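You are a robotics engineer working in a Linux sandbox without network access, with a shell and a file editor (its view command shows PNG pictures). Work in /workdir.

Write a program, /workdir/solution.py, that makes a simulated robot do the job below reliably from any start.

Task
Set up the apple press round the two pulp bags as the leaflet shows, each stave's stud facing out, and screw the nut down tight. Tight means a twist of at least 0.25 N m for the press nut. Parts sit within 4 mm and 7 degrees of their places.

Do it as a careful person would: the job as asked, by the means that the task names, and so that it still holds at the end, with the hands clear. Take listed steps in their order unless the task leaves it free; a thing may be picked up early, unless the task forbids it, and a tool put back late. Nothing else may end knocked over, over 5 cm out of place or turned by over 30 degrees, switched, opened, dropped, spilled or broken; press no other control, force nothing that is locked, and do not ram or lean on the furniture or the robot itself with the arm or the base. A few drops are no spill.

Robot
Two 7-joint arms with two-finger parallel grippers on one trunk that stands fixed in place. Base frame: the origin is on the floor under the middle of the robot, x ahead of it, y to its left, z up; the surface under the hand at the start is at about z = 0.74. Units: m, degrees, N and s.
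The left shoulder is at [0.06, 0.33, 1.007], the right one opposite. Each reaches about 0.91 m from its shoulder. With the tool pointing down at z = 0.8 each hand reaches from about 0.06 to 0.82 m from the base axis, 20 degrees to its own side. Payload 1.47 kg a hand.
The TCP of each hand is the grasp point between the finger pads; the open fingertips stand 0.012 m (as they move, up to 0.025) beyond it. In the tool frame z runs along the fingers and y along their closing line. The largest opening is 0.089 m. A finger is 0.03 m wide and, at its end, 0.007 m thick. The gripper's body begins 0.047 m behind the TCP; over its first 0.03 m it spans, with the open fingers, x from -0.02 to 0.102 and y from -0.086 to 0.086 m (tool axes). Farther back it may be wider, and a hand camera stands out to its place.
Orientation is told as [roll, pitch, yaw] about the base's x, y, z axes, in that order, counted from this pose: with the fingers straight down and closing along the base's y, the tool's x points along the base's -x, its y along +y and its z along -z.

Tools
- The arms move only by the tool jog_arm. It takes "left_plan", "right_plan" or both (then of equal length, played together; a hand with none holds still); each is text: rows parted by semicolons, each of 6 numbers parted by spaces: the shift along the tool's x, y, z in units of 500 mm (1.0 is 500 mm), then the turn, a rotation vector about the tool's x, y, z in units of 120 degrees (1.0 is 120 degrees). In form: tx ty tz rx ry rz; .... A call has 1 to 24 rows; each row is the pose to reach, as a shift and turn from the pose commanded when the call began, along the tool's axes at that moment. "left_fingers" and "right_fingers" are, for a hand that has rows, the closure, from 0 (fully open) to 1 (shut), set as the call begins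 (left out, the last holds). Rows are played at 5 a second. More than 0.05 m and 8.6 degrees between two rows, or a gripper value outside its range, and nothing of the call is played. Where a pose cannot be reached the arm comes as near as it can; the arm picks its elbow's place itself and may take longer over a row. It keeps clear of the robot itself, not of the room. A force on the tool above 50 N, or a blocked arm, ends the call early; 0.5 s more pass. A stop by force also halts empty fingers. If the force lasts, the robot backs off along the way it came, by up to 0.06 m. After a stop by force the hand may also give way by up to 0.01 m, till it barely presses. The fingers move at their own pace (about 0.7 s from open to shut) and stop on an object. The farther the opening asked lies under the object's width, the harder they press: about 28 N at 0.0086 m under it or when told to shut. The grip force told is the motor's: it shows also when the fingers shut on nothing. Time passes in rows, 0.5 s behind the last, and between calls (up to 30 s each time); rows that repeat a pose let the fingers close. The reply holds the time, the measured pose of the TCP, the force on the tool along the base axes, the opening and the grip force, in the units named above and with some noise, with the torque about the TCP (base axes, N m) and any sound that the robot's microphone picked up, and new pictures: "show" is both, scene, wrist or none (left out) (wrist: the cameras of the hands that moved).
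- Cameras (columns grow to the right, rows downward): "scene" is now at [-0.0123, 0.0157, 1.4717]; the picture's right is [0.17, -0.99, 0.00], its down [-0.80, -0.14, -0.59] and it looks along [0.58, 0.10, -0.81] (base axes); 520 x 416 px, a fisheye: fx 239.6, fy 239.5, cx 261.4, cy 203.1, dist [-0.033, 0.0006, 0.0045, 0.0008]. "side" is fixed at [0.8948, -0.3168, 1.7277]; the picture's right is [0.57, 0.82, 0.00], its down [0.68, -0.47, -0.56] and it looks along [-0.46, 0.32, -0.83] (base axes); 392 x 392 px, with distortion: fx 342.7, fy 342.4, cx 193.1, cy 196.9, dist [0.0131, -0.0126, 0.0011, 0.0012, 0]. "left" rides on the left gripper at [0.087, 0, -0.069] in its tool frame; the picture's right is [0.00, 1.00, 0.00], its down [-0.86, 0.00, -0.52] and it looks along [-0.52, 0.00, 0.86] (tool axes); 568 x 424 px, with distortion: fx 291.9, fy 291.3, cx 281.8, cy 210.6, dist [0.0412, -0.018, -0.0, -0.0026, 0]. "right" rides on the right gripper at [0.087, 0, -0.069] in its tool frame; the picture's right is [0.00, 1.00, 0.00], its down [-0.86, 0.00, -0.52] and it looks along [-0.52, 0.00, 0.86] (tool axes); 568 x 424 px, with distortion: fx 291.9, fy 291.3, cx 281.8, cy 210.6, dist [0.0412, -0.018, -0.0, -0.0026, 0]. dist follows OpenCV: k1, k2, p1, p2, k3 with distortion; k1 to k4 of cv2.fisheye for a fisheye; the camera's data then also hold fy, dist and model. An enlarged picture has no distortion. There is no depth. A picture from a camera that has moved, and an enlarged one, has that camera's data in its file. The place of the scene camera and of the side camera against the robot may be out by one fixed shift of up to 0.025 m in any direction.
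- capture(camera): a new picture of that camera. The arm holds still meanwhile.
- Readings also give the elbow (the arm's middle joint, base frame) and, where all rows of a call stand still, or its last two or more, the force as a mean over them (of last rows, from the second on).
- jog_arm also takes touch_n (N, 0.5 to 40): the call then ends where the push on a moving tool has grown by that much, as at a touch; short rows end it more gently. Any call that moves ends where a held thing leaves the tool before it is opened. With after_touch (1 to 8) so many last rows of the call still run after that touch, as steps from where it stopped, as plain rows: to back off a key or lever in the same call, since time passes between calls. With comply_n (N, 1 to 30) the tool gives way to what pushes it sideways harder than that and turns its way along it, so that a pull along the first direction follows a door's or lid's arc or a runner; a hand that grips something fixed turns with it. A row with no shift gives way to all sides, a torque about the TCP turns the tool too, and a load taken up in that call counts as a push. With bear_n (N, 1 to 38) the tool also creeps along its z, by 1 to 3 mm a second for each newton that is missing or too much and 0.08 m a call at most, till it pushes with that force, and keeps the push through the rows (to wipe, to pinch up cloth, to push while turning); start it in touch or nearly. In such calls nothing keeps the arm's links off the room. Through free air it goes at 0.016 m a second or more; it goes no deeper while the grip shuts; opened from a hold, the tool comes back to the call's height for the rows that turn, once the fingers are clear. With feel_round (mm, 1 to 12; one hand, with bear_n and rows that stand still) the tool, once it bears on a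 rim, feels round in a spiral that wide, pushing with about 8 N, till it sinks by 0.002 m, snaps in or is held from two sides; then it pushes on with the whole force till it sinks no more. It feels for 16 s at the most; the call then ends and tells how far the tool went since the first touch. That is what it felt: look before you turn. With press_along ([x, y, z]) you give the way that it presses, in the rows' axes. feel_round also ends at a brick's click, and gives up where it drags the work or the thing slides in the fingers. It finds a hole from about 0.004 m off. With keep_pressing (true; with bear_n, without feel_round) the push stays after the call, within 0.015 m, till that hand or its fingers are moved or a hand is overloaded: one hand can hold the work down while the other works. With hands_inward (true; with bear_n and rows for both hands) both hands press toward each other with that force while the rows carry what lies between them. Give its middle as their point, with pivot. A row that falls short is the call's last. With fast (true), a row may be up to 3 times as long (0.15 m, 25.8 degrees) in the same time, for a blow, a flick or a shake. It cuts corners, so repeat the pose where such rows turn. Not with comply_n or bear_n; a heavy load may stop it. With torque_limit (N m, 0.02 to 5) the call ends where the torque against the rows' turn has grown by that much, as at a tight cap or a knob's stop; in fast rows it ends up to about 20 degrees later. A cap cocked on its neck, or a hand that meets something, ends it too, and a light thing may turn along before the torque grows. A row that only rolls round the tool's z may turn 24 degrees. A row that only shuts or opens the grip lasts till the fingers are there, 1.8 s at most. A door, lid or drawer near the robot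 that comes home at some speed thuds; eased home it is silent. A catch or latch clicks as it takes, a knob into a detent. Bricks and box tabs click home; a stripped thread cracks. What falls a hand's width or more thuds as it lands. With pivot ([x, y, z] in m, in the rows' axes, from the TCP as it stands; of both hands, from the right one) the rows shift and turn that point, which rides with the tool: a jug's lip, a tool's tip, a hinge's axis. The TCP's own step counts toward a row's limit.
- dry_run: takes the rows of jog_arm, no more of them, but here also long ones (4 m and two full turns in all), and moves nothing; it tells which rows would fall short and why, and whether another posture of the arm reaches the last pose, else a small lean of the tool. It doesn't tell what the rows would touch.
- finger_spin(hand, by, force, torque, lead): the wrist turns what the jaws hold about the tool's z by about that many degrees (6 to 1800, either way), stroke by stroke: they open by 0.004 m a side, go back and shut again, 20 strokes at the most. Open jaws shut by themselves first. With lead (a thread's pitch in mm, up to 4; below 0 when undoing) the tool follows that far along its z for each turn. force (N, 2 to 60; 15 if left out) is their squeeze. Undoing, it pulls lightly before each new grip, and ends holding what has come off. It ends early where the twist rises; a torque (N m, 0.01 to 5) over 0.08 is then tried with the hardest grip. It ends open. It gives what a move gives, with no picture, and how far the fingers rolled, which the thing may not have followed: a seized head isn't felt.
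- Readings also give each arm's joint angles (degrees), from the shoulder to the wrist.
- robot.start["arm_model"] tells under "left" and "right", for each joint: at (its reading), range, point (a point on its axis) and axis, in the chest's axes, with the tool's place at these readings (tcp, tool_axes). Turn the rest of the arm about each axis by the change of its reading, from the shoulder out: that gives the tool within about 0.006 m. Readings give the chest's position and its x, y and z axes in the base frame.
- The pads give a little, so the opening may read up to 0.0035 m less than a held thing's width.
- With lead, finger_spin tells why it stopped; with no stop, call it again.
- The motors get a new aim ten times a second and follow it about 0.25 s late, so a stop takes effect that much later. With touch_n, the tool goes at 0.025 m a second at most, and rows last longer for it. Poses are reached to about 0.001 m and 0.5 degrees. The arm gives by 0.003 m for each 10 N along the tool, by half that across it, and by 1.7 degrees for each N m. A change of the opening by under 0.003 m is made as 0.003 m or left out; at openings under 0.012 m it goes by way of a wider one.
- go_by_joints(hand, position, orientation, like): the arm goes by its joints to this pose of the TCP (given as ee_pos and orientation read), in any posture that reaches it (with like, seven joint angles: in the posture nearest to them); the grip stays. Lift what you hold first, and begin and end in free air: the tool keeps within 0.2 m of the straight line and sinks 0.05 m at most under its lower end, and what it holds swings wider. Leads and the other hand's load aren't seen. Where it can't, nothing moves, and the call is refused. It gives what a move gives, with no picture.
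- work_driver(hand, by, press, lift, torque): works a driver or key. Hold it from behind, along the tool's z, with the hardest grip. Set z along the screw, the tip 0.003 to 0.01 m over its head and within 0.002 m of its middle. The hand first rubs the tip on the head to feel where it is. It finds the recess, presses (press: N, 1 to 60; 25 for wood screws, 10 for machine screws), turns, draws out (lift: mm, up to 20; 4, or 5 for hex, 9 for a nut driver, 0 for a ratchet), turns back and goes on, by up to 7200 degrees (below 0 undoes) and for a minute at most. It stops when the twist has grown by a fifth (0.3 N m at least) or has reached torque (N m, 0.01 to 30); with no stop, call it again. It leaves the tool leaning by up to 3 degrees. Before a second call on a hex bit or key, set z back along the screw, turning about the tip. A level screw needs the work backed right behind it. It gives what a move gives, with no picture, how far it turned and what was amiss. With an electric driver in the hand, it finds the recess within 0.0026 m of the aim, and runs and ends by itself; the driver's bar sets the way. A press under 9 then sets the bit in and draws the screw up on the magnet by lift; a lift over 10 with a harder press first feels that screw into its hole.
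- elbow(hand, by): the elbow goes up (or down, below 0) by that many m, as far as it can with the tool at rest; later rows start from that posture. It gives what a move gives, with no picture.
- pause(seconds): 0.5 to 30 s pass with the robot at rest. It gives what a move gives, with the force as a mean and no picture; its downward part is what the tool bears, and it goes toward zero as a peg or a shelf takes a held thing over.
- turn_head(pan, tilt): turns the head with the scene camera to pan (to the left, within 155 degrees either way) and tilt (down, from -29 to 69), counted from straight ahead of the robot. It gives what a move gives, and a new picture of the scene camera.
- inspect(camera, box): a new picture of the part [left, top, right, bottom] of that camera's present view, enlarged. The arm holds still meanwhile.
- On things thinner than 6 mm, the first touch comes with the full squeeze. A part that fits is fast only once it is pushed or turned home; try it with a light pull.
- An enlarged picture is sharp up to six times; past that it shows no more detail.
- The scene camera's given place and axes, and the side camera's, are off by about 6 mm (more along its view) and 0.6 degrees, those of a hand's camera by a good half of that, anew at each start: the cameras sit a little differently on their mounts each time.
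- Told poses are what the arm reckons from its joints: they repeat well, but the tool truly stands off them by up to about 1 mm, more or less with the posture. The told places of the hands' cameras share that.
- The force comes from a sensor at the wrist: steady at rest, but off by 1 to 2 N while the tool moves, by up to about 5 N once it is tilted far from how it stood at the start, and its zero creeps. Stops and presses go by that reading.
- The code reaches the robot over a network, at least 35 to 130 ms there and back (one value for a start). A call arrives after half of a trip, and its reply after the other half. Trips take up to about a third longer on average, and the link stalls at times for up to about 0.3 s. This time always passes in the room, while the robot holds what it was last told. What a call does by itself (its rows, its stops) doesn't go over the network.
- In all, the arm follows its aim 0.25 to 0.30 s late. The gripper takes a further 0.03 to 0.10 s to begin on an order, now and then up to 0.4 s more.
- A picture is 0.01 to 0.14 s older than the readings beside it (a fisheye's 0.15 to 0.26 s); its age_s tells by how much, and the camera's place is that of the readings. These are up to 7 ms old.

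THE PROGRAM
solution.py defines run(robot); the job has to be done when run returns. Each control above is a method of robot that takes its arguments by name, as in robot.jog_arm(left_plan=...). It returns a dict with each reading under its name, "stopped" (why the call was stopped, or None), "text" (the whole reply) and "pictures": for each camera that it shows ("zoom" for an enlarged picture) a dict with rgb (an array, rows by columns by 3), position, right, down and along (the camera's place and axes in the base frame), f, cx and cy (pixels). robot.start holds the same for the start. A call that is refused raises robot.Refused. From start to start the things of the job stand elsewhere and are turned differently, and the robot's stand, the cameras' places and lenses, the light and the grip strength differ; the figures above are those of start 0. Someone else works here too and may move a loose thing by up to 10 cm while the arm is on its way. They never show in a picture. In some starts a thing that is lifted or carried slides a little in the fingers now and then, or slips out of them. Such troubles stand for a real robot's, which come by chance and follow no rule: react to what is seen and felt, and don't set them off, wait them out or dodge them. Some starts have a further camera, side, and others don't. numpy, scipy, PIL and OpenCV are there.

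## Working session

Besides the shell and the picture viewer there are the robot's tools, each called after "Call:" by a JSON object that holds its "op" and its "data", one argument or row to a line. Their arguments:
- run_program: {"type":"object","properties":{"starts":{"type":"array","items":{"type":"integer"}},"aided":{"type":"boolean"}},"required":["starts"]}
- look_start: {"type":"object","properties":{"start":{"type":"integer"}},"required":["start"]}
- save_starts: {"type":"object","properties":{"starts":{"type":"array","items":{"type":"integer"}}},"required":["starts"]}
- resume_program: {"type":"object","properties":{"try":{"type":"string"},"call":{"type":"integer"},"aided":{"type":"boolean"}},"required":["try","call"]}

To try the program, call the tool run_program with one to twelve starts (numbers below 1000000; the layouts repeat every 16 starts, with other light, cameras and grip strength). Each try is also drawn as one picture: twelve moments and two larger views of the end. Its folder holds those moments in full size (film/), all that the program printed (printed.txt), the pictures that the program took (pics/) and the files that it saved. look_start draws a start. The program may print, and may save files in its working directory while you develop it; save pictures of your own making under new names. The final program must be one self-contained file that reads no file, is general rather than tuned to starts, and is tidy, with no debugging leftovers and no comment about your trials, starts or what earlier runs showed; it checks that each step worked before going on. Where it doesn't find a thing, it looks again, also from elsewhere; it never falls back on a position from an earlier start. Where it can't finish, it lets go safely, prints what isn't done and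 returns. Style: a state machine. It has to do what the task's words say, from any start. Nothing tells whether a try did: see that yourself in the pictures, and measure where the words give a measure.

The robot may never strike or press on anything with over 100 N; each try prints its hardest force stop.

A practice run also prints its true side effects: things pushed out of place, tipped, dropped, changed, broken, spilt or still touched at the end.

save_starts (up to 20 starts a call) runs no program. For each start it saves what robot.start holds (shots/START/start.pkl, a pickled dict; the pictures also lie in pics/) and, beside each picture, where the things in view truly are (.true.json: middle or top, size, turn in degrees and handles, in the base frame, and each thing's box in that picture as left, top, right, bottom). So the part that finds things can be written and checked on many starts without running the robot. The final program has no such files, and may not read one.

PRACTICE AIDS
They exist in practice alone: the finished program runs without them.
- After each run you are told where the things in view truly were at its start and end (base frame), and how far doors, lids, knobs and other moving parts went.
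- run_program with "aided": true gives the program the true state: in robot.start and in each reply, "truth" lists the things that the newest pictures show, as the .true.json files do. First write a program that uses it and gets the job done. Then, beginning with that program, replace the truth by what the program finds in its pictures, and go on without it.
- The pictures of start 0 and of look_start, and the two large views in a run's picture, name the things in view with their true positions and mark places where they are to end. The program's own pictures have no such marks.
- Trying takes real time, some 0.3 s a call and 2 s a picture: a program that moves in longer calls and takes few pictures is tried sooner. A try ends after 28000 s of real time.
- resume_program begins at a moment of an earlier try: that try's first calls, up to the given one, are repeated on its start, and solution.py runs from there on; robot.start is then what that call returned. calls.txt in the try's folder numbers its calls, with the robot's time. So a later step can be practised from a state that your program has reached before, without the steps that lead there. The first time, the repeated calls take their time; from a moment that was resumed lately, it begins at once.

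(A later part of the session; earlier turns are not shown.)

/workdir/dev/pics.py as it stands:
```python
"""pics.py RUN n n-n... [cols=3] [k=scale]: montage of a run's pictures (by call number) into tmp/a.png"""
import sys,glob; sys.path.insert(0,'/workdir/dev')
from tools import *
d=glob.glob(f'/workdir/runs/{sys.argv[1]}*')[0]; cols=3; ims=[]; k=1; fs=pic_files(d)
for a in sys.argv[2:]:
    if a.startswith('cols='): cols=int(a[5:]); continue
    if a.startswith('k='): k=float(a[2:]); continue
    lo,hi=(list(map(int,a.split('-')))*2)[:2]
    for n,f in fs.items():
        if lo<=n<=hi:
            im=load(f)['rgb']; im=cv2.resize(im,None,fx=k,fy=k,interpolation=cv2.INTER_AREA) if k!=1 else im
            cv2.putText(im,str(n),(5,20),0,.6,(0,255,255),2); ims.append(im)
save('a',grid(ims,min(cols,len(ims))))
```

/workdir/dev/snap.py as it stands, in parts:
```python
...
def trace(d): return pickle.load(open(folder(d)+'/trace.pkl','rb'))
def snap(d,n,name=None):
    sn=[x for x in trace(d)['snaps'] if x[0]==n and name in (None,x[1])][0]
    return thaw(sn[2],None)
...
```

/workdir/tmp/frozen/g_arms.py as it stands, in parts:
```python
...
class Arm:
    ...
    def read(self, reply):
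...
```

```bash
cd /workdir && cat > tmp/d6.py <<'E'
exec(open('/workdir/dev/snap.py').read())
for d,a in (('014_start5',430),('014_start0',455)):
    R=trace(d)['replies']
    for n in sorted(k for k in R if isinstance(k,int) and k>a):
        t=R[n][2].get('truth')
        if t:
            print(d[-1],n,R[n][0],[(x['name'][:6],np.round(np.array(x.get('centre',x.get('middle',0)))*1000,1).tolist(),x.get('yaw',x.get('turn'))) for x in (t if isinstance(t,list) else t['things']) if x['name'][:3] in('bri','hal','was','nut','win')])
print(t if t else [R[n][2].get('truth') for n in (462,463,464,465)])
E
OMP_NUM_THREADS=1 python3 tmp/d6.py | cut -c1-260 | head -60; python3 dev/pics.py 014_start5 424-497 cols=4 k=0.75
```

```text
5 431 inspect [('half p', [486.0, 131.0, 877.0], 90.0), ('half p', [485.0, 69.0, 877.0], -90.0), ('bridge', [486.0, 99.0, 972.0], 90.0)]
5 432 jog_arm [('half p', [486.0, 131.0, 877.0], 90.0), ('half p', [485.0, 69.0, 877.0], -90.0), ('bridge', [486.0, 99.0, 972.0], 90.0)]
5 433 jog_arm [('half p', [486.0, 131.0, 877.0], 90.0), ('half p', [485.0, 69.0, 877.0], -90.0), ('bridge', [486.0, 99.0, 910.0], 90.0)]
5 434 jog_arm [('half p', [486.0, 131.0, 877.0], 90.0), ('half p', [485.0, 69.0, 877.0], -90.0), ('bridge', [486.0, 99.0, 910.0], 90.0)]
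5 435 jog_arm [('half p', [486.0, 131.0, 877.0], 90.0), ('half p', [485.0, 69.0, 877.0], -90.0), ('bridge', [486.0, 99.0, 910.0], 90.0)]
5 436 inspect [('half p', [486.0, 131.0, 877.0], 90.0), ('half p', [485.0, 69.0, 877.0], -90.0), ('bridge', [486.0, 99.0, 910.0], 90.0)]
5 437 jog_arm [('half p', [486.0, 131.0, 877.0], 90.0), ('half p', [485.0, 69.0, 877.0], -90.0), ('bridge', [486.0, 99.0, 910.0], 90.0)]
5 438 go_by_joints [('half p', [486.0, 131.0, 877.0], 90.0), ('half p', [485.0, 69.0, 877.0], -90.0), ('bridge', [486.0, 99.0, 910.0], 90.0)]
5 439 inspect [('half p', [486.0, 131.0, 877.0], 90.0), ('half p', [485.0, 69.0, 877.0], -90.0), ('bridge', [486.0, 99.0, 910.0], 90.0)]
5 440 jog_arm [('half p', [486.0, 131.0, 877.0], 90.0), ('half p', [485.0, 69.0, 877.0], -90.0), ('bridge', [486.0, 99.0, 910.0], 90.0)]
5 441 jog_arm [('half p', [486.0, 131.0, 877.0], 90.0), ('half p', [485.0, 69.0, 877.0], -90.0), ('bridge', [486.0, 99.0, 910.0], 90.0)]
5 442 jog_arm [('half p', [486.0, 131.0, 877.0], 90.0), ('half p', [485.0, 69.0, 877.0], -90.0), ('bridge', [486.0, 99.0, 910.0], 90.0)]
5 443 jog_arm [('half p', [486.0, 131.0, 877.0], 90.0), ('half p', [485.0, 69.0, 877.0], -90.0), ('bridge', [486.0, 99.0, 910.0], 90.0)]
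5 444 go_by_joints [('half p', [486.0, 131.0, 877.0], 90.0), ('half p', [485.0, 69.0, 877.0], -90.0), ('bridge', [486.0, 99.0, 910.0], 90.0)]
5 445 go_by_joints [('half p', [486.0, 131.0, 877.0], 90.0), ('half p', [485.0, 69.0, 877.0], -90.0), ('bridge', [486.0, 99.0, 910.0], 90.0)]
5 446 jog_arm [('half p', [486.0, 131.0, 877.0], 90.0), ('half p', [485.0, 69.0, 877.0], -90.0), ('bridge', [486.0, 99.0, 910.0], 90.0)]
5 447 inspect [('half p', [486.0, 131.0, 877.0], 90.0), ('half p', [485.0, 69.0, 877.0], -90.0), ('bridge', [486.0, 99.0, 910.0], 90.0)]
5 448 jog_arm [('half p', [486.0, 131.0, 877.0], 90.0), ('half p', [485.0, 69.0, 877.0], -90.0), ('bridge', [486.0, 99.0, 910.0], 90.0)]
5 449 jog_arm [('half p', [486.0, 131.0, 877.0], 90.0), ('half p', [485.0, 69.0, 877.0], -90.0), ('bridge', [486.0, 99.0, 910.0], 90.0)]
5 450 jog_arm [('half p', [486.0, 131.0, 877.0], 90.0), ('half p', [485.0, 69.0, 877.0], -90.0), ('bridge', [486.0, 99.0, 910.0], 90.0)]
5 451 pause [('half p', [486.0, 131.0, 877.0], 90.0), ('half p', [485.0, 69.0, 877.0], -90.0), ('bridge', [486.0, 99.0, 910.0], 90.0)]
5 452 jog_arm [('half p', [486.0, 131.0, 877.0], 90.0), ('half p', [485.0, 69.0, 877.0], -90.0), ('bridge', [486.0, 99.0, 910.0], 90.0)]
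5 453 go_by_joints [('half p', [486.0, 131.0, 877.0], 90.0), ('half p', [485.0, 69.0, 877.0], -90.0), ('bridge', [486.0, 99.0, 910.0], 90.0)]
5 454 jog_arm [('half p', [486.0, 131.0, 877.0], 90.0), ('half p', [485.0, 69.0, 877.0], -90.0), ('bridge', [486.0, 99.0, 910.0], 90.0)]
5 455 inspect [('half p', [486.0, 131.0, 877.0], 90.0), ('half p', [485.0, 69.0, 877.0], -90.0), ('bridge', [486.0, 99.0, 910.0], 90.0)]
5 456 jog_arm [('half p', [486.0, 131.0, 877.0], 90.0), ('half p', [485.0, 69.0, 877.0], -90.0), ('bridge', [486.0, 99.0, 910.0], 90.0)]
5 457 jog_arm [('half p', [486.0, 131.0, 877.0], 90.0), ('half p', [485.0, 69.0, 877.0], -90.0), ('bridge', [486.0, 99.0, 910.0], 90.0)]
5 458 jog_arm [('half p', [486.0, 131.0, 877.0], 90.0), ('half p', [485.0, 69.0, 877.0], -90.0), ('bridge', [486.0, 99.0, 910.0], 90.0)]
5 459 pause [('half p', [486.0, 131.0, 877.0], 90.0), ('half p', [485.0, 69.0, 877.0], -90.0), ('bridge', [486.0, 99.0, 910.0], 90.0)]
5 460 jog_arm [('half p', [486.0, 131.0, 877.0], 90.0), ('half p', [485.0, 69.0, 877.0], -90.0), ('bridge', [486.0, 99.0, 910.0], 90.0)]
5 461 go_by_joints [('half p', [486.0, 131.0, 877.0], 90.0), ('half p', [485.0, 69.0, 877.0], -90.0), ('bridge', [486.0, 99.0, 910.0], 90.0)]
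5 462 jog_arm [('half p', [486.0, 131.0, 877.0], 90.0), ('half p', [485.0, 69.0, 877.0], -90.0), ('bridge', [486.0, 99.0, 910.0], 90.0)]
5 463 inspect [('half p', [486.0, 131.0, 877.0], 90.0), ('half p', [485.0, 69.0, 877.0], -90.0), ('bridge', [486.0, 99.0, 910.0], 90.0)]
5 464 jog_arm [('half p', [486.0, 131.0, 877.0], 90.0), ('half p', [485.0, 69.0, 877.0], -90.0), ('bridge', [486.0, 99.0, 910.0], 90.0)]
5 465 jog_arm [('half p', [486.0, 131.0, 877.0], 90.0), ('half p', [485.0, 69.0, 877.0], -90.0), ('bridge', [486.0, 99.0, 910.0], 90.0)]
5 466 jog_arm [('half p', [486.0, 131.0, 877.0], 90.0), ('half p', [485.0, 69.0, 877.0], -90.0), ('bridge', [486.0, 99.0, 910.0], 90.0)]
5 467 pause [('half p', [486.0, 131.0, 877.0], 90.0), ('half p', [485.0, 69.0, 877.0], -90.0), ('bridge', [486.0, 99.0, 910.0], 90.0)]
5 468 jog_arm [('half p', [486.0, 131.0, 877.0], 90.0), ('half p', [485.0, 69.0, 877.0], -90.0), ('bridge', [486.0, 99.0, 910.0], 90.0)]
5 469 go_by_joints [('half p', [486.0, 131.0, 877.0], 90.0), ('half p', [485.0, 69.0, 877.0], -90.0), ('bridge', [486.0, 99.0, 910.0], 90.0)]
5 470 jog_arm [('half p', [486.0, 131.0, 877.0], 90.0), ('half p', [485.0, 69.0, 877.0], -90.0), ('bridge', [486.0, 99.0, 910.0], 90.0)]
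5 471 inspect [('half p', [486.0, 131.0, 877.0], 90.0), ('half p', [485.0, 69.0, 877.0], -90.0), ('bridge', [486.0, 99.0, 910.0], 90.0)]
5 472 jog_arm [('half p', [486.0, 131.0, 877.0], 90.0), ('half p', [485.0, 69.0, 877.0], -90.0), ('bridge', [486.0, 99.0, 910.0], 90.0)]
5 473 jog_arm [('half p', [486.0, 131.0, 877.0], 90.0), ('half p', [485.0, 69.0, 877.0], -90.0), ('bridge', [486.0, 99.0, 910.0], 90.0)]
5 474 jog_arm [('half p', [486.0, 131.0, 877.0], 90.0), ('half p', [485.0, 69.0, 877.0], -90.0), ('bridge', [486.0, 99.0, 910.0], 90.0)]
5 475 pause [('half p', [486.0, 131.0, 877.0], 90.0), ('half p', [485.0, 69.0, 877.0], -90.0), ('bridge', [486.0, 99.0, 910.0], 90.0)]
5 476 jog_arm [('half p', [486.0, 131.0, 877.0], 90.0), ('half p', [485.0, 69.0, 877.0], -90.0), ('bridge', [486.0, 99.0, 910.0], 90.0)]
5 477 go_by_joints [('half p', [486.0, 131.0, 877.0], 90.0), ('half p', [485.0, 69.0, 877.0], -90.0), ('bridge', [486.0, 99.0, 910.0], 90.0)]
5 478 jog_arm [('half p', [486.0, 131.0, 877.0], 90.0), ('half p', [485.0, 69.0, 877.0], -90.0), ('bridge', [486.0, 99.0, 910.0], 90.0)]
5 479 inspect [('half p', [486.0, 131.0, 877.0], 90.0), ('half p', [485.0, 69.0, 877.0], -90.0), ('bridge', [486.0, 99.0, 910.0], 90.0)]
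5 480 jog_arm [('half p', [486.0, 131.0, 877.0], 90.0), ('half p', [485.0, 69.0, 877.0], -90.0), ('bridge', [486.0, 99.0, 910.0], 90.0)]
5 481 jog_arm [('half p', [486.0, 131.0, 877.0], 90.0), ('half p', [485.0, 69.0, 877.0], -90.0), ('bridge', [486.0, 99.0, 910.0], 90.0)]
5 482 jog_arm [('half p', [486.0, 131.0, 877.0], 90.0), ('half p', [485.0, 69.0, 877.0], -90.0), ('bridge', [486.0, 99.0, 910.0], 90.0)]
5 483 jog_arm [('half p', [486.0, 131.0, 877.0], 90.0), ('half p', [485.0, 69.0, 877.0], -90.0), ('bridge', [486.0, 99.0, 910.0], 90.0)]
5 484 inspect [('half p', [486.0, 131.0, 877.0], 90.0), ('half p', [485.0, 69.0, 877.0], -90.0), ('bridge', [486.0, 99.0, 910.0], 90.0)]
5 485 jog_arm [('half p', [486.0, 131.0, 877.0], 90.0), ('half p', [485.0, 69.0, 877.0], -90.0), ('bridge', [486.0, 99.0, 910.0], 90.0)]
5 486 go_by_joints [('half p', [486.0, 131.0, 877.0], 90.0), ('half p', [485.0, 69.0, 877.0], -90.0), ('bridge', [486.0, 99.0, 910.0], 90.0)]
5 487 inspect [('half p', [486.0, 131.0, 877.0], 90.0), ('half p', [485.0, 69.0, 877.0], -90.0), ('bridge', [486.0, 99.0, 910.0], 90.0)]
5 488 jog_arm [('half p', [486.0, 131.0, 877.0], 90.0), ('half p', [485.0, 69.0, 877.0], -90.0), ('bridge', [486.0, 99.0, 910.0], 90.0)]
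5 489 jog_arm [('half p', [486.0, 131.0, 877.0], 90.0), ('half p', [485.0, 69.0, 877.0], -90.0), ('bridge', [486.0, 99.0, 910.0], 90.0)]
5 490 jog_arm [('half p', [486.0, 131.0, 877.0], 90.0), ('half p', [485.0, 69.0, 877.0], -90.0), ('bridge', [486.0, 99.0, 910.0], 90.0)]Traceback (most recent call last):
  File "/workdir/tmp/d6.py", line 7, in <module>
    print(d[-1],n,R[n][0],[(x['name'][:6],np.round(np.array(x.get('centre',x.get('middle',0)))*1000,1).tolist(),x.get('yaw',x.get('turn'))) for x in (t if isinstance(t,list) else t['things']) if x['name'][:3] in('bri','hal','was','nut','win')])
    ~~~~~^^^^^^^^^^^^^^^^^^^^^^^^^^^^^^^^^^^^^^^^^^^^^^^^^^^^^^^^^^^^^^^^^^^^^^^^^^^^^^^^^^^^^^^^^^^^^^^^^^^^^^^^^^^^^^^^^^^^^^^^^^^^^^^^^^^^^^^^^^^^^^^^^^^^^^^^^^^^^^^^^^^^^^^^^^^^^^^^^^^^^^^^^^^^^^^^^^^^^^^^^^^^^^^^^^^^^^^^^^^^^^^^^^^^^^^^^^^
BrokenPipeError: [Errno 32] Broken pipe
```

```bash
cd /workdir && ls && wc -l src/*.py && cat dev/ed.py && cat dev/build.py && cat exp/go_on.py
```

```text
dev
exp
pics
runs
shots
solution.py
src
start0
tmp
   214 src/a_geometry.py
   136 src/b_models.py
   228 src/c_views.py
   137 src/d_search.py
   133 src/e_kinds.py
   190 src/f_bench.py
   451 src/g_arms.py
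   244 src/h_plans.py
   391 src/i_job.py
     4 src/z_run.py
  2128 total
def sub(f,a,b,n=1):
    s=open(f).read(); assert s.count(a)==n,(f,a,s.count(a)); open(f,'w').write(s.replace(a,b))
def between(f,a,b,new):
    s=open(f).read(); i=s.index(a); j=s.index(b,i); open(f,'w').write(s[:i]+new+s[j:])
GEO,MOD,VIEW,SEARCH,K,B,A,P,J=['/workdir/src/'+n+'.py' for n in 'a_geometry b_models c_views d_search e_kinds f_bench g_arms h_plans i_job'.split()]
D,M='/workdir/dev/dev_run.py','/workdir/dev/mock.py'
"""build.py [final] [exp.py] [resume=RUN:CALL[:state]]: joins src parts into solution.py"""
import sys,glob,pickle,base64
parts=sorted(glob.glob('/workdir/src/[a-y]_*.py'))
parts+=['/workdir/src/z_run.py'] if 'final' in sys.argv else ['/workdir/dev/dev_run.py']+[a for a in sys.argv[1:] if a.endswith('.py')]
s=''.join(open(f).read() for f in parts)
for a in sys.argv[1:]:
    if a.startswith('resume='):
        run,n,*name=a[7:].split(':')
        snaps=pickle.load(open(glob.glob(f'/workdir/runs/{run}*/trace.pkl')[0],'rb'))['snaps']
        snap=[x for x in snaps if x[0]==int(n)]
        snap=([x for x in snap if name and x[1]==name[0]] or snap)[0]
        snap=(snap[0],name[0] if name else snap[1],snap[2]); print('resume at',snap[:2])
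        s=s.replace('RESUME = None','RESUME = %r'%base64.b85encode(pickle.dumps(snap)))
compile(s,'solution.py','exec')
open('/workdir/solution.py','w').write(s); print(len(s.splitlines()),'lines')


_verify = Job.verify


def _lenient(self):
    arm, part = self.plan[:2]
    seat = part.seat
    try:
        return _verify(self)
    except Setback:
        if part.kind in (BAGS, STAVES):
            raise
        part.seat, self.plan, self.setbacks = seat, None, 0
        return State.CHOOSE


Job.verify = _lenient
STOP_AFTER = lambda job, name: job.setbacks > 6
```

```bash
cd /workdir && cat src/i_job.py src/z_run.py
```

```text
# ---------------------------------------------------------------- the job

# Where the left camera looks from and at, counted from the press, and how it is turned; the right one mirrors it.
CLOSE_STATIONS = [((-0.03, 0.10, 0.33), 180), ((0.02, 0.06, 0.36), 70), ((-0.16, -0.04, 0.31), 220)]
WIDE_STATIONS = [((-0.15, 0.12, 0.43), (-0.18, 0.12, 0)), ((-0.04, 0.30, 0.43), (-0.06, 0.30, 0)),
                 ((0.12, 0.16, 0.43), (0.05, 0.18, 0)), ((0.02, 0.24, 0.43), (0.18, 0.16, 0)),
                 ((0.10, 0.50, 0.43), (0.08, 0.42, 0)), ((-0.15, 0.50, 0.43), (-0.18, 0.43, 0))]
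SETBACKS_IN_A_ROW = 14
HOOP_WEIGHT = 2.6
TIGHT, MOST_STROKES, NUT_CLEARANCE = 0.45, 24, 72 * MM


class State(enum.Enum):
    """Each state is run by the job's method of that name, which gives the next one."""

    FIND_PRESS = enum.auto()
    CALIBRATE = enum.auto()
    SURVEY = enum.auto()
    CHOOSE = enum.auto()
    LOOK = enum.auto()
    PICK = enum.auto()
    DRAG = enum.auto()
    CARRY = enum.auto()
    INSPECT = enum.auto()
    HAND_OVER = enum.auto()
    SEAT = enum.auto()
    VERIFY = enum.auto()
    SET_DOWN = enum.auto()
    TIGHTEN = enum.auto()
    RECOVER = enum.auto()
    FINISH = enum.auto()
    DONE = enum.auto()


class Job:
    """The state machine. A state that fails raises a Setback, which leads to RECOVER."""

    def __init__(self, robot):
        self.bench = Bench()
        self.arms = left, right = Arm(robot, 'left', self.bench), Arm(robot, 'right', self.bench)
        left.other, right.other = right, left
        self.planner = Planner(self.bench, self.arms)
        self.plan, self.seats, self.unsure_spot = None, [], None
        self.setbacks = self.surveys = self.parts_seen = 0
        self.calibrated = self.tight = False

    def run(self, state=State.FIND_PRESS):
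        while state is not State.DONE:
            try:
                state = getattr(self, state.name.lower())()
            except Setback as setback:
                print(f'{state.name}: {setback}')
                self.setbacks += 1
                state = State.RECOVER if self.setbacks <= SETBACKS_IN_A_ROW else State.FINISH

    @property
    def holder(self):
        return next((arm for arm in self.arms if arm.held), None)

    def open_steps(self):
        """The leaflet's steps that are still to do, each with the seats that are left."""
        filled = [(part.kind, part.seat) for part in self.bench.parts]
        steps = [(kind, [seat for seat in seats if (kind, seat) not in filled]) for kind, seats in STEPS]
        return [(kind, seats) for kind, seats in steps if seats]

    def park(self):
        """Sends both arms home, beginning with one that has a way."""
        with contextlib.suppress(Setback):
            self.arms[0].go_home()
        for arm in self.arms[::-1]:
            arm.go_home()

    def sidestep(self):
        """A shift of the cameras that differs from each look round to the next."""
        self.surveys += 1
        return turn(Z, 137 * self.surveys)[:3, :3] @ [0.06, 0, -0.03] * (self.surveys > 2)

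    def wide_views(self, arm, aside):
        middle, mirror = self.bench.press.pose[:3, 3], np.array([1, arm.sign, 1])
        return [arm.picture() for eye, target in WIDE_STATIONS
                if arm.aim(middle + mirror * (eye + aside), middle + mirror * (target + aside * [1, 1, 0]), 180)]

    def near_views(self, spot, aside):
        arm = self.arms[int(spot[1] < self.bench.press.pose[1, 3])]
        arm.ready_to_look()
        spot = np.array([*spot[:2], TABLE + 0.02])
        return [arm.picture() for offset in level(circle(0.11, 3, 180), 0.36)
                if arm.aim(spot + offset * [1, arm.sign, 1] + aside, spot, 180)]

    def search(self, views, middle, reach):
        self.bench.survey(views, middle[:2] - reach, middle[:2] + reach)

    # ------------------------------------------------------------ finding things

    def find_press(self):
        self.park()
        aside, views = self.sidestep(), []
        for arm in self.arms:
            arm.ready_to_look()
            if not arm.aim(aside + [0.40, arm.sign * 0.28, 1.2], aside * [2, 3, 0] + [0.52, arm.sign * 0.03, TABLE], 180):
                raise Setback(f'the {arm.side} arm cannot look over the bench')
            views.append(arm.picture())
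            arm.camera.learn_colours(views[-1:])
        found = self.bench.find_press(views)
        if found is None:
            raise Setback('the press base is not in sight')
        self.bench.parts = [Part(BASES, found)]
        return State.CALIBRATE

    def calibrate(self):
        """Measures the press and the cameras' mounts from many sides, and finds all the other things."""
        middle, aside, close, wide = self.bench.press.pose[:3, 3], self.sidestep(), [], []
        for arm in self.arms[::-1]:
            arm.ready_to_look()
            close += [arm.picture(middle + 0.07 * Z, 0.125) for eye, yaw in CLOSE_STATIONS
                      if arm.aim(middle + np.multiply(eye, [1, arm.sign, 1]), middle + 0.07 * Z, arm.sign * yaw)]
            wide += self.wide_views(arm, aside)
        self.bench.press.pose, quality = calibrate(self.bench.press.pose, close + wide)
        if quality < 0.6:
            raise Setback('the pictures of the press base do not agree')
        for arm in self.arms:
            arm.camera.learn_colours([view for view in wide if view.camera is arm.camera])
        self.search(wide, middle + 0.03 * X, [0.38, 0.7])
        self.calibrated, self.parts_seen = True, len(self.bench.parts)
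        return State.CHOOSE

    def survey(self):
        """Looks round the spot that is in doubt; over the whole bench if there is none or that doesn't help."""
        spot, self.unsure_spot, aside = self.unsure_spot, None, self.sidestep()
        if spot is not None:
            self.search(self.near_views(spot, aside / 2), spot, 0.24)
            return State.SURVEY if len(self.bench.parts) < self.parts_seen else State.CHOOSE
        views = []
        for arm in self.arms:
            arm.ready_to_look()
            views += self.wide_views(arm, aside)
        self.bench.refind_press(views)
        self.search(views, self.bench.press.pose[:3, 3] + 0.03 * X, [0.38, 0.7])
        self.parts_seen = len(self.bench.parts)
        return State.CHOOSE

    # ------------------------------------------------------------ taking a part

    def choose(self):
        """Plans to take a part for the next step; else to draw one clear, or to lay aside what is next to one."""
        if not self.open_steps():
            return State.FINISH
        kind, self.seats = self.open_steps()[0]
        parts = self.bench.strays()[:1] or self.bench.loose(kind)
        if parts and parts[0].kind is not kind:
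            kind, self.seats = parts[0].kind, []
        if not parts:
            raise Setback(f'no {kind.name} is in sight')
        self.plan = self.planner.pick(parts, self.seats)[1] or self.planner.drag(parts, self.seats)[1]
        if not self.plan:
            self.plan, self.seats = self.planner.pick(self.bench.neighbours(parts), [])[1], []
        if not self.plan:
            raise Setback(f'no {kind.name} can be reached')
        return State.LOOK

    def look(self):
        """Measures the chosen part from above it."""
        arm, part, tool, posture, way, opening = self.plan[:6]
        arm.other.go_home()
        if arm.opening > opening + 3 * MM:
            arm.fingers(opening)
        arm.travel(way[:1], postures=[posture])
        before, view = part.pose, arm.picture(part.middle, part.shape.radius + 0.035)
        if not self.bench.refit(part, [view]):
            raise Setback(f'the {part.kind.name} is not where it was')
        distance, angle = apart(part.pose @ inverse(before) @ tool, tool)
        if distance > 12 * MM or angle > 12:
            return State.CHOOSE
        if isinstance(self.plan, Drag):
            return State.DRAG
        found = self.planner.approach(arm, part, self.plan.grasp, arm.trace([tool], arm.joints))
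        if not found:
            raise Setback(f'the {part.kind.name} has less room than it seemed')
        self.plan = found[1]
        return State.PICK

    def pick(self):
        arm, part, _, _, way, opening, grasp = self.plan
        if arm.ease_in(way, opening) > 2.5 * MM:
            raise Setback(f'the fingers met something on their way to the {part.kind.name}')
        self.bench.vacated.append(part.middle[:2])
        arm.grip(part, grasp.width)
        arm.leave()
        return State.CARRY

    def drag(self):
        arm, part, tool, _, way, opening, by = self.plan
        arm.ease_in(way, opening)
        if not arm.feel(raised(tool, -0.01), 3, 2 * MM):
            raise Setback(f'the fingers found no {part.kind.name} to draw')
        arm.play([arm.tool, *line(arm.tool, shift(by) @ arm.tool, 5 * MM)], bear_n=6)
        part.pose = shift(by) @ part.pose
        arm.leave()
        self.unsure_spot, self.setbacks = part.middle, self.setbacks + 1
        return State.SURVEY

    # ------------------------------------------------------------ bringing it to its seat

    def carry(self):
        """Decides how the part in hand gets to a seat."""
        arm, self.plan = self.holder, None
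        part = arm.held
        if self.seats:
            self.plan = self.planner.seating(arm, part.kind, arm.hold, arm.width, self.seats, part)[1]
            if self.plan:
                return State.INSPECT if part.kind is STAVES and not part.stud_seen else State.SEAT
        if self.seats and part.kind is STAVES:
            self.plan = self.planner.hand_over(arm, self.seats)[1]
        return State.HAND_OVER if self.plan else State.SET_DOWN

    def check_stave(self, view):
        """Measures the stave in hand and looks for its stud; tells whether that is where it was taken to be."""
        arm = self.holder
        arm.measure_load(view)
        before = arm.held.pose
        find_stud(arm.held, [view], [arm.body], resting=False)
        arm.take(arm.held, arm.width)
        return apart(before, arm.held.pose)[1] < 90

    def inspect(self):
        """Shows the other camera the face of the stave that is likeliest to have the stud."""
        arm, self.plan = self.holder, None
        stave, other = arm.held, arm.other
        other.go_home()
        spots = self.planner.meeting_spots(other)
        facing = [2 * (1 - unit(other.chain.points[1] + 0.3 * X - T[:3, 3]) @ T[:3, 0]) for T in spots]
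        arm.travel([T @ inverse(arm.hold) for T in spots], facing + np.sin(np.arange(len(spots)) * self.setbacks))
        sights = unit([(1, y, z) for y in (0, 0.6, -0.6) for z in (0.6, 0, -0.6)]) @ stave.pose[:3, :3].T
        studs = place(inverse(arm.tool) @ stave.pose, [STUD, STUD * [1, 1, -1]])
        hidden = [arm.body[0].hides(place(inverse(arm.tool), stave.middle + 0.2 * sight), studs) @ [3, 0.5]
                  for sight in sights]
        other.look(stave.middle, sights, 0.2, np.array(hidden))
        self.check_stave(other.picture(stave.middle, 0.07))
        if not stave.stud_seen:
            raise Setback('the stud was not on the side that was looked at')
        return State.CARRY

    def hand_over(self):
        giver, stave, tool, posture, grasp, taker_posture = self.plan
        taker, opening = giver.other, grasp.width + 2 * PASSING_SLACK
        if not giver.is_at(tool):
            taker.go_home()
            giver.travel([tool], postures=[posture])
        if abs(taker.opening - opening) > 0.03:
            taker.fingers(opening)
        stand_off = backed(stave.pose @ grasp.pose, STAND_OFF)
        taker.travel([stand_off], postures=[taker.trace([stand_off], taker_posture)])
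        if not self.check_stave(taker.picture(stave.middle, 0.07)):
            return State.CARRY
        if not stave.stud_seen:
            return State.INSPECT
        tool = stave.pose @ grasp.pose
        if not can_pass(inverse(giver.hold), giver.width, grasp) or apart(backed(tool, STAND_OFF), stand_off)[0] > 0.02:
            raise Setback('the stave has slid in the fingers')
        if taker.ease_in([backed(tool, STAND_OFF / 2), tool], opening) > 2.5 * MM:
            raise Setback('the fingers met something on their way to the stave')
        taker.grip(stave, grasp.width)
        giver.fingers(giver.width + 2 * PASSING_SLACK)
        giver.move(backed(giver.tool, STAND_OFF))
        return State.CARRY

    def seat(self):
        """Lines the part up over its seat by a picture of both, and lowers it by feel."""
        arm, part, tool, posture, opening, seat, T = self.plan
        kind = part.kind
        arm.other.go_home()
        over = self.bench.press.pose @ T @ shift(kind.entry) @ inverse(arm.hold)
        arm.travel([over], postures=[arm.trace([over], posture)])
        view = arm.picture((part.middle + place(self.bench.press.pose @ T, kind.shape.middle)) / 2, kind.shape.radius + 0.04)
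        arm.measure_load(view)
        self.bench.refit_press(view)
        goal = self.bench.press.pose @ T
        tool = goal @ inverse(arm.hold)
        if Mover(arm.width, self.bench.bodies(part)).room(tool, MM) < 0:
            raise Setback(f'the {kind.name} has slid too far in the fingers')
        arm.move(raised(tool, kind.entry[2]), speed=0.08)
        if kind is HOOPS:
            touched = not arm.feel(raised(tool, 5 * MM), 3, 3 * MM) and arm.settle(HOOP_WEIGHT, 9 * MM)
        else:
            touched = arm.feel(raised(tool, -5 * MM), 5, 4 * MM)
        height = part.pose[2, 3] - goal[2, 3]
        if not touched or height > kind.leeway:
            arm.move(raised(arm.tool, kind.entry[2] - height), speed=0.08)
            part.stud_seen = False
            raise Setback(f'the {kind.name} stopped {height / MM:.0f} mm over its seat')
        part.seat = seat
        if kind is NUTS:
            return State.TIGHTEN
        arm.release(opening)
        part.pose = goal
        arm.leave()
        return State.VERIFY

    def verify(self):
        """Checks that the part has stayed in its seat."""
        arm, part = self.plan[:2]
        goal, views = part.pose, [arm.picture(part.middle, part.shape.radius + 0.02)]
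        if not self.bench.is_seated(part, goal, views):
            for sight in level(circle(0.35, 2, 90), 1):
                arm.look(part.middle, [sight], 0.26)
                views.append(arm.picture(part.middle, part.shape.radius + 0.03))
            if not self.bench.is_seated(part, goal, views):
                part.seat = None
                raise Setback(f'the {part.kind.name} does not sit right')
        if part.kind is STAVES and stud_mark(goal, views, self.bench.bodies(part)) < BRASS:
            part.seat, part.stud_seen = None, False
            find_stud(part, views, self.bench.bodies(part))
            raise Setback('the stave does not have its stud out')
        self.plan, self.setbacks = None, 0
        return State.CHOOSE

    def set_down(self):
        """Lays the part in hand on a free spot."""
        arm = self.holder
        self.setbacks += 1
        self.plan = self.planner.clearing(arm, self.seats)[1]
        if not self.plan:
            raise Setback(f'there is no free spot for the {arm.held.kind.name}')
        _, part, tool, posture, opening = self.plan[:5]
        arm.other.go_home()
        arm.travel([raised(tool, 0.03)], postures=[arm.trace([raised(tool, 0.03)], posture)])
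        arm.feel(raised(tool, -0.02), 4)
        arm.release(opening)
        arm.leave()
        self.plan, self.unsure_spot = None, part.middle
        return State.SURVEY

    def tighten(self):
        """Screws the nut down by half turns, and takes it anew after each."""
        arm, nut = self.plan[:2]
        first, free, snug = arm.tool, arm.wrench()[5], False
        for stroke in range(MOST_STROKES):
            start = arm.tool
            if not snug:
                snug = arm.play([start @ turn(Z, a) for a in range(0, 181, 12)], bear_n=4, torque_limit=0.12)
                note('   stroke', stroke, mm(inverse(start) @ arm.tool), (nut.pose[2, 3] - TABLE) / MM, arm.force, arm.moment, arm.opening)
            while snug and (done := untwist(inverse(start) @ arm.tool)[5] % (2 * np.pi)) < np.pi - 0.05 or snug and done > 6:
                twisting = arm.wrench(turn(Z, 6))[5] - free
                note('   creep', np.degrees(done), (nut.pose[2, 3] - TABLE) / MM, arm.force, arm.moment, twisting)
                if twisting > TIGHT:
                    self.tight = True
                    break
            arm.release(NUT_CLEARANCE)
            if self.tight:
                break
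            back = raised(first, arm.tool[2, 3] - first[2, 3])
            arm.play([back @ T for T in STROKE[::-1]])
            arm.grip(nut, arm.width)
            note('   regrip', arm.force, arm.moment)
        arm.leave()
        return State.FINISH

    # ------------------------------------------------------------ after a setback, and at the end

    def recover(self):
        """Gets both hands into free air, and goes on with what is held or with a fresh look."""
        if self.plan:
            self.planner.failed.append(self.plan.tool)
            self.plan, self.unsure_spot = None, self.plan.part.middle
        self.arms[0].call('pause', seconds=0.5)
        for arm in sorted(self.arms, key=lambda arm: arm.held is not None):
            arm.leave()
        if self.holder:
            self.unsure_spot = None
            return State.SET_DOWN if self.setbacks % 5 == 0 else State.CARRY
        return State.SURVEY if self.calibrated else State.FIND_PRESS

    def finish(self):
        """Lets go of what is held, gets the hands clear, and tells what isn't done."""
        self.seats = []
        with contextlib.suppress(Setback):
            if self.holder:
                self.set_down()
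        with contextlib.suppress(Setback):
            if arm := self.holder:
                arm.feel(raised(arm.tool, TABLE - arm.tool[2, 3]), 4)
                arm.release(arm.width + 0.01)
        for step in (*(arm.leave for arm in self.arms), self.park):
            with contextlib.suppress(Setback):
                step()
        left = [f'{len(seats)} x {kind.name} not set' for kind, seats in self.open_steps()]
        left += [] if self.tight else ['nut not tight']
        print('Not done: ' + ', '.join(left) + '.' if left else 'The press is set up and the nut is tight.')
        return State.DONE


def run(robot):
    Job(robot).run()
```

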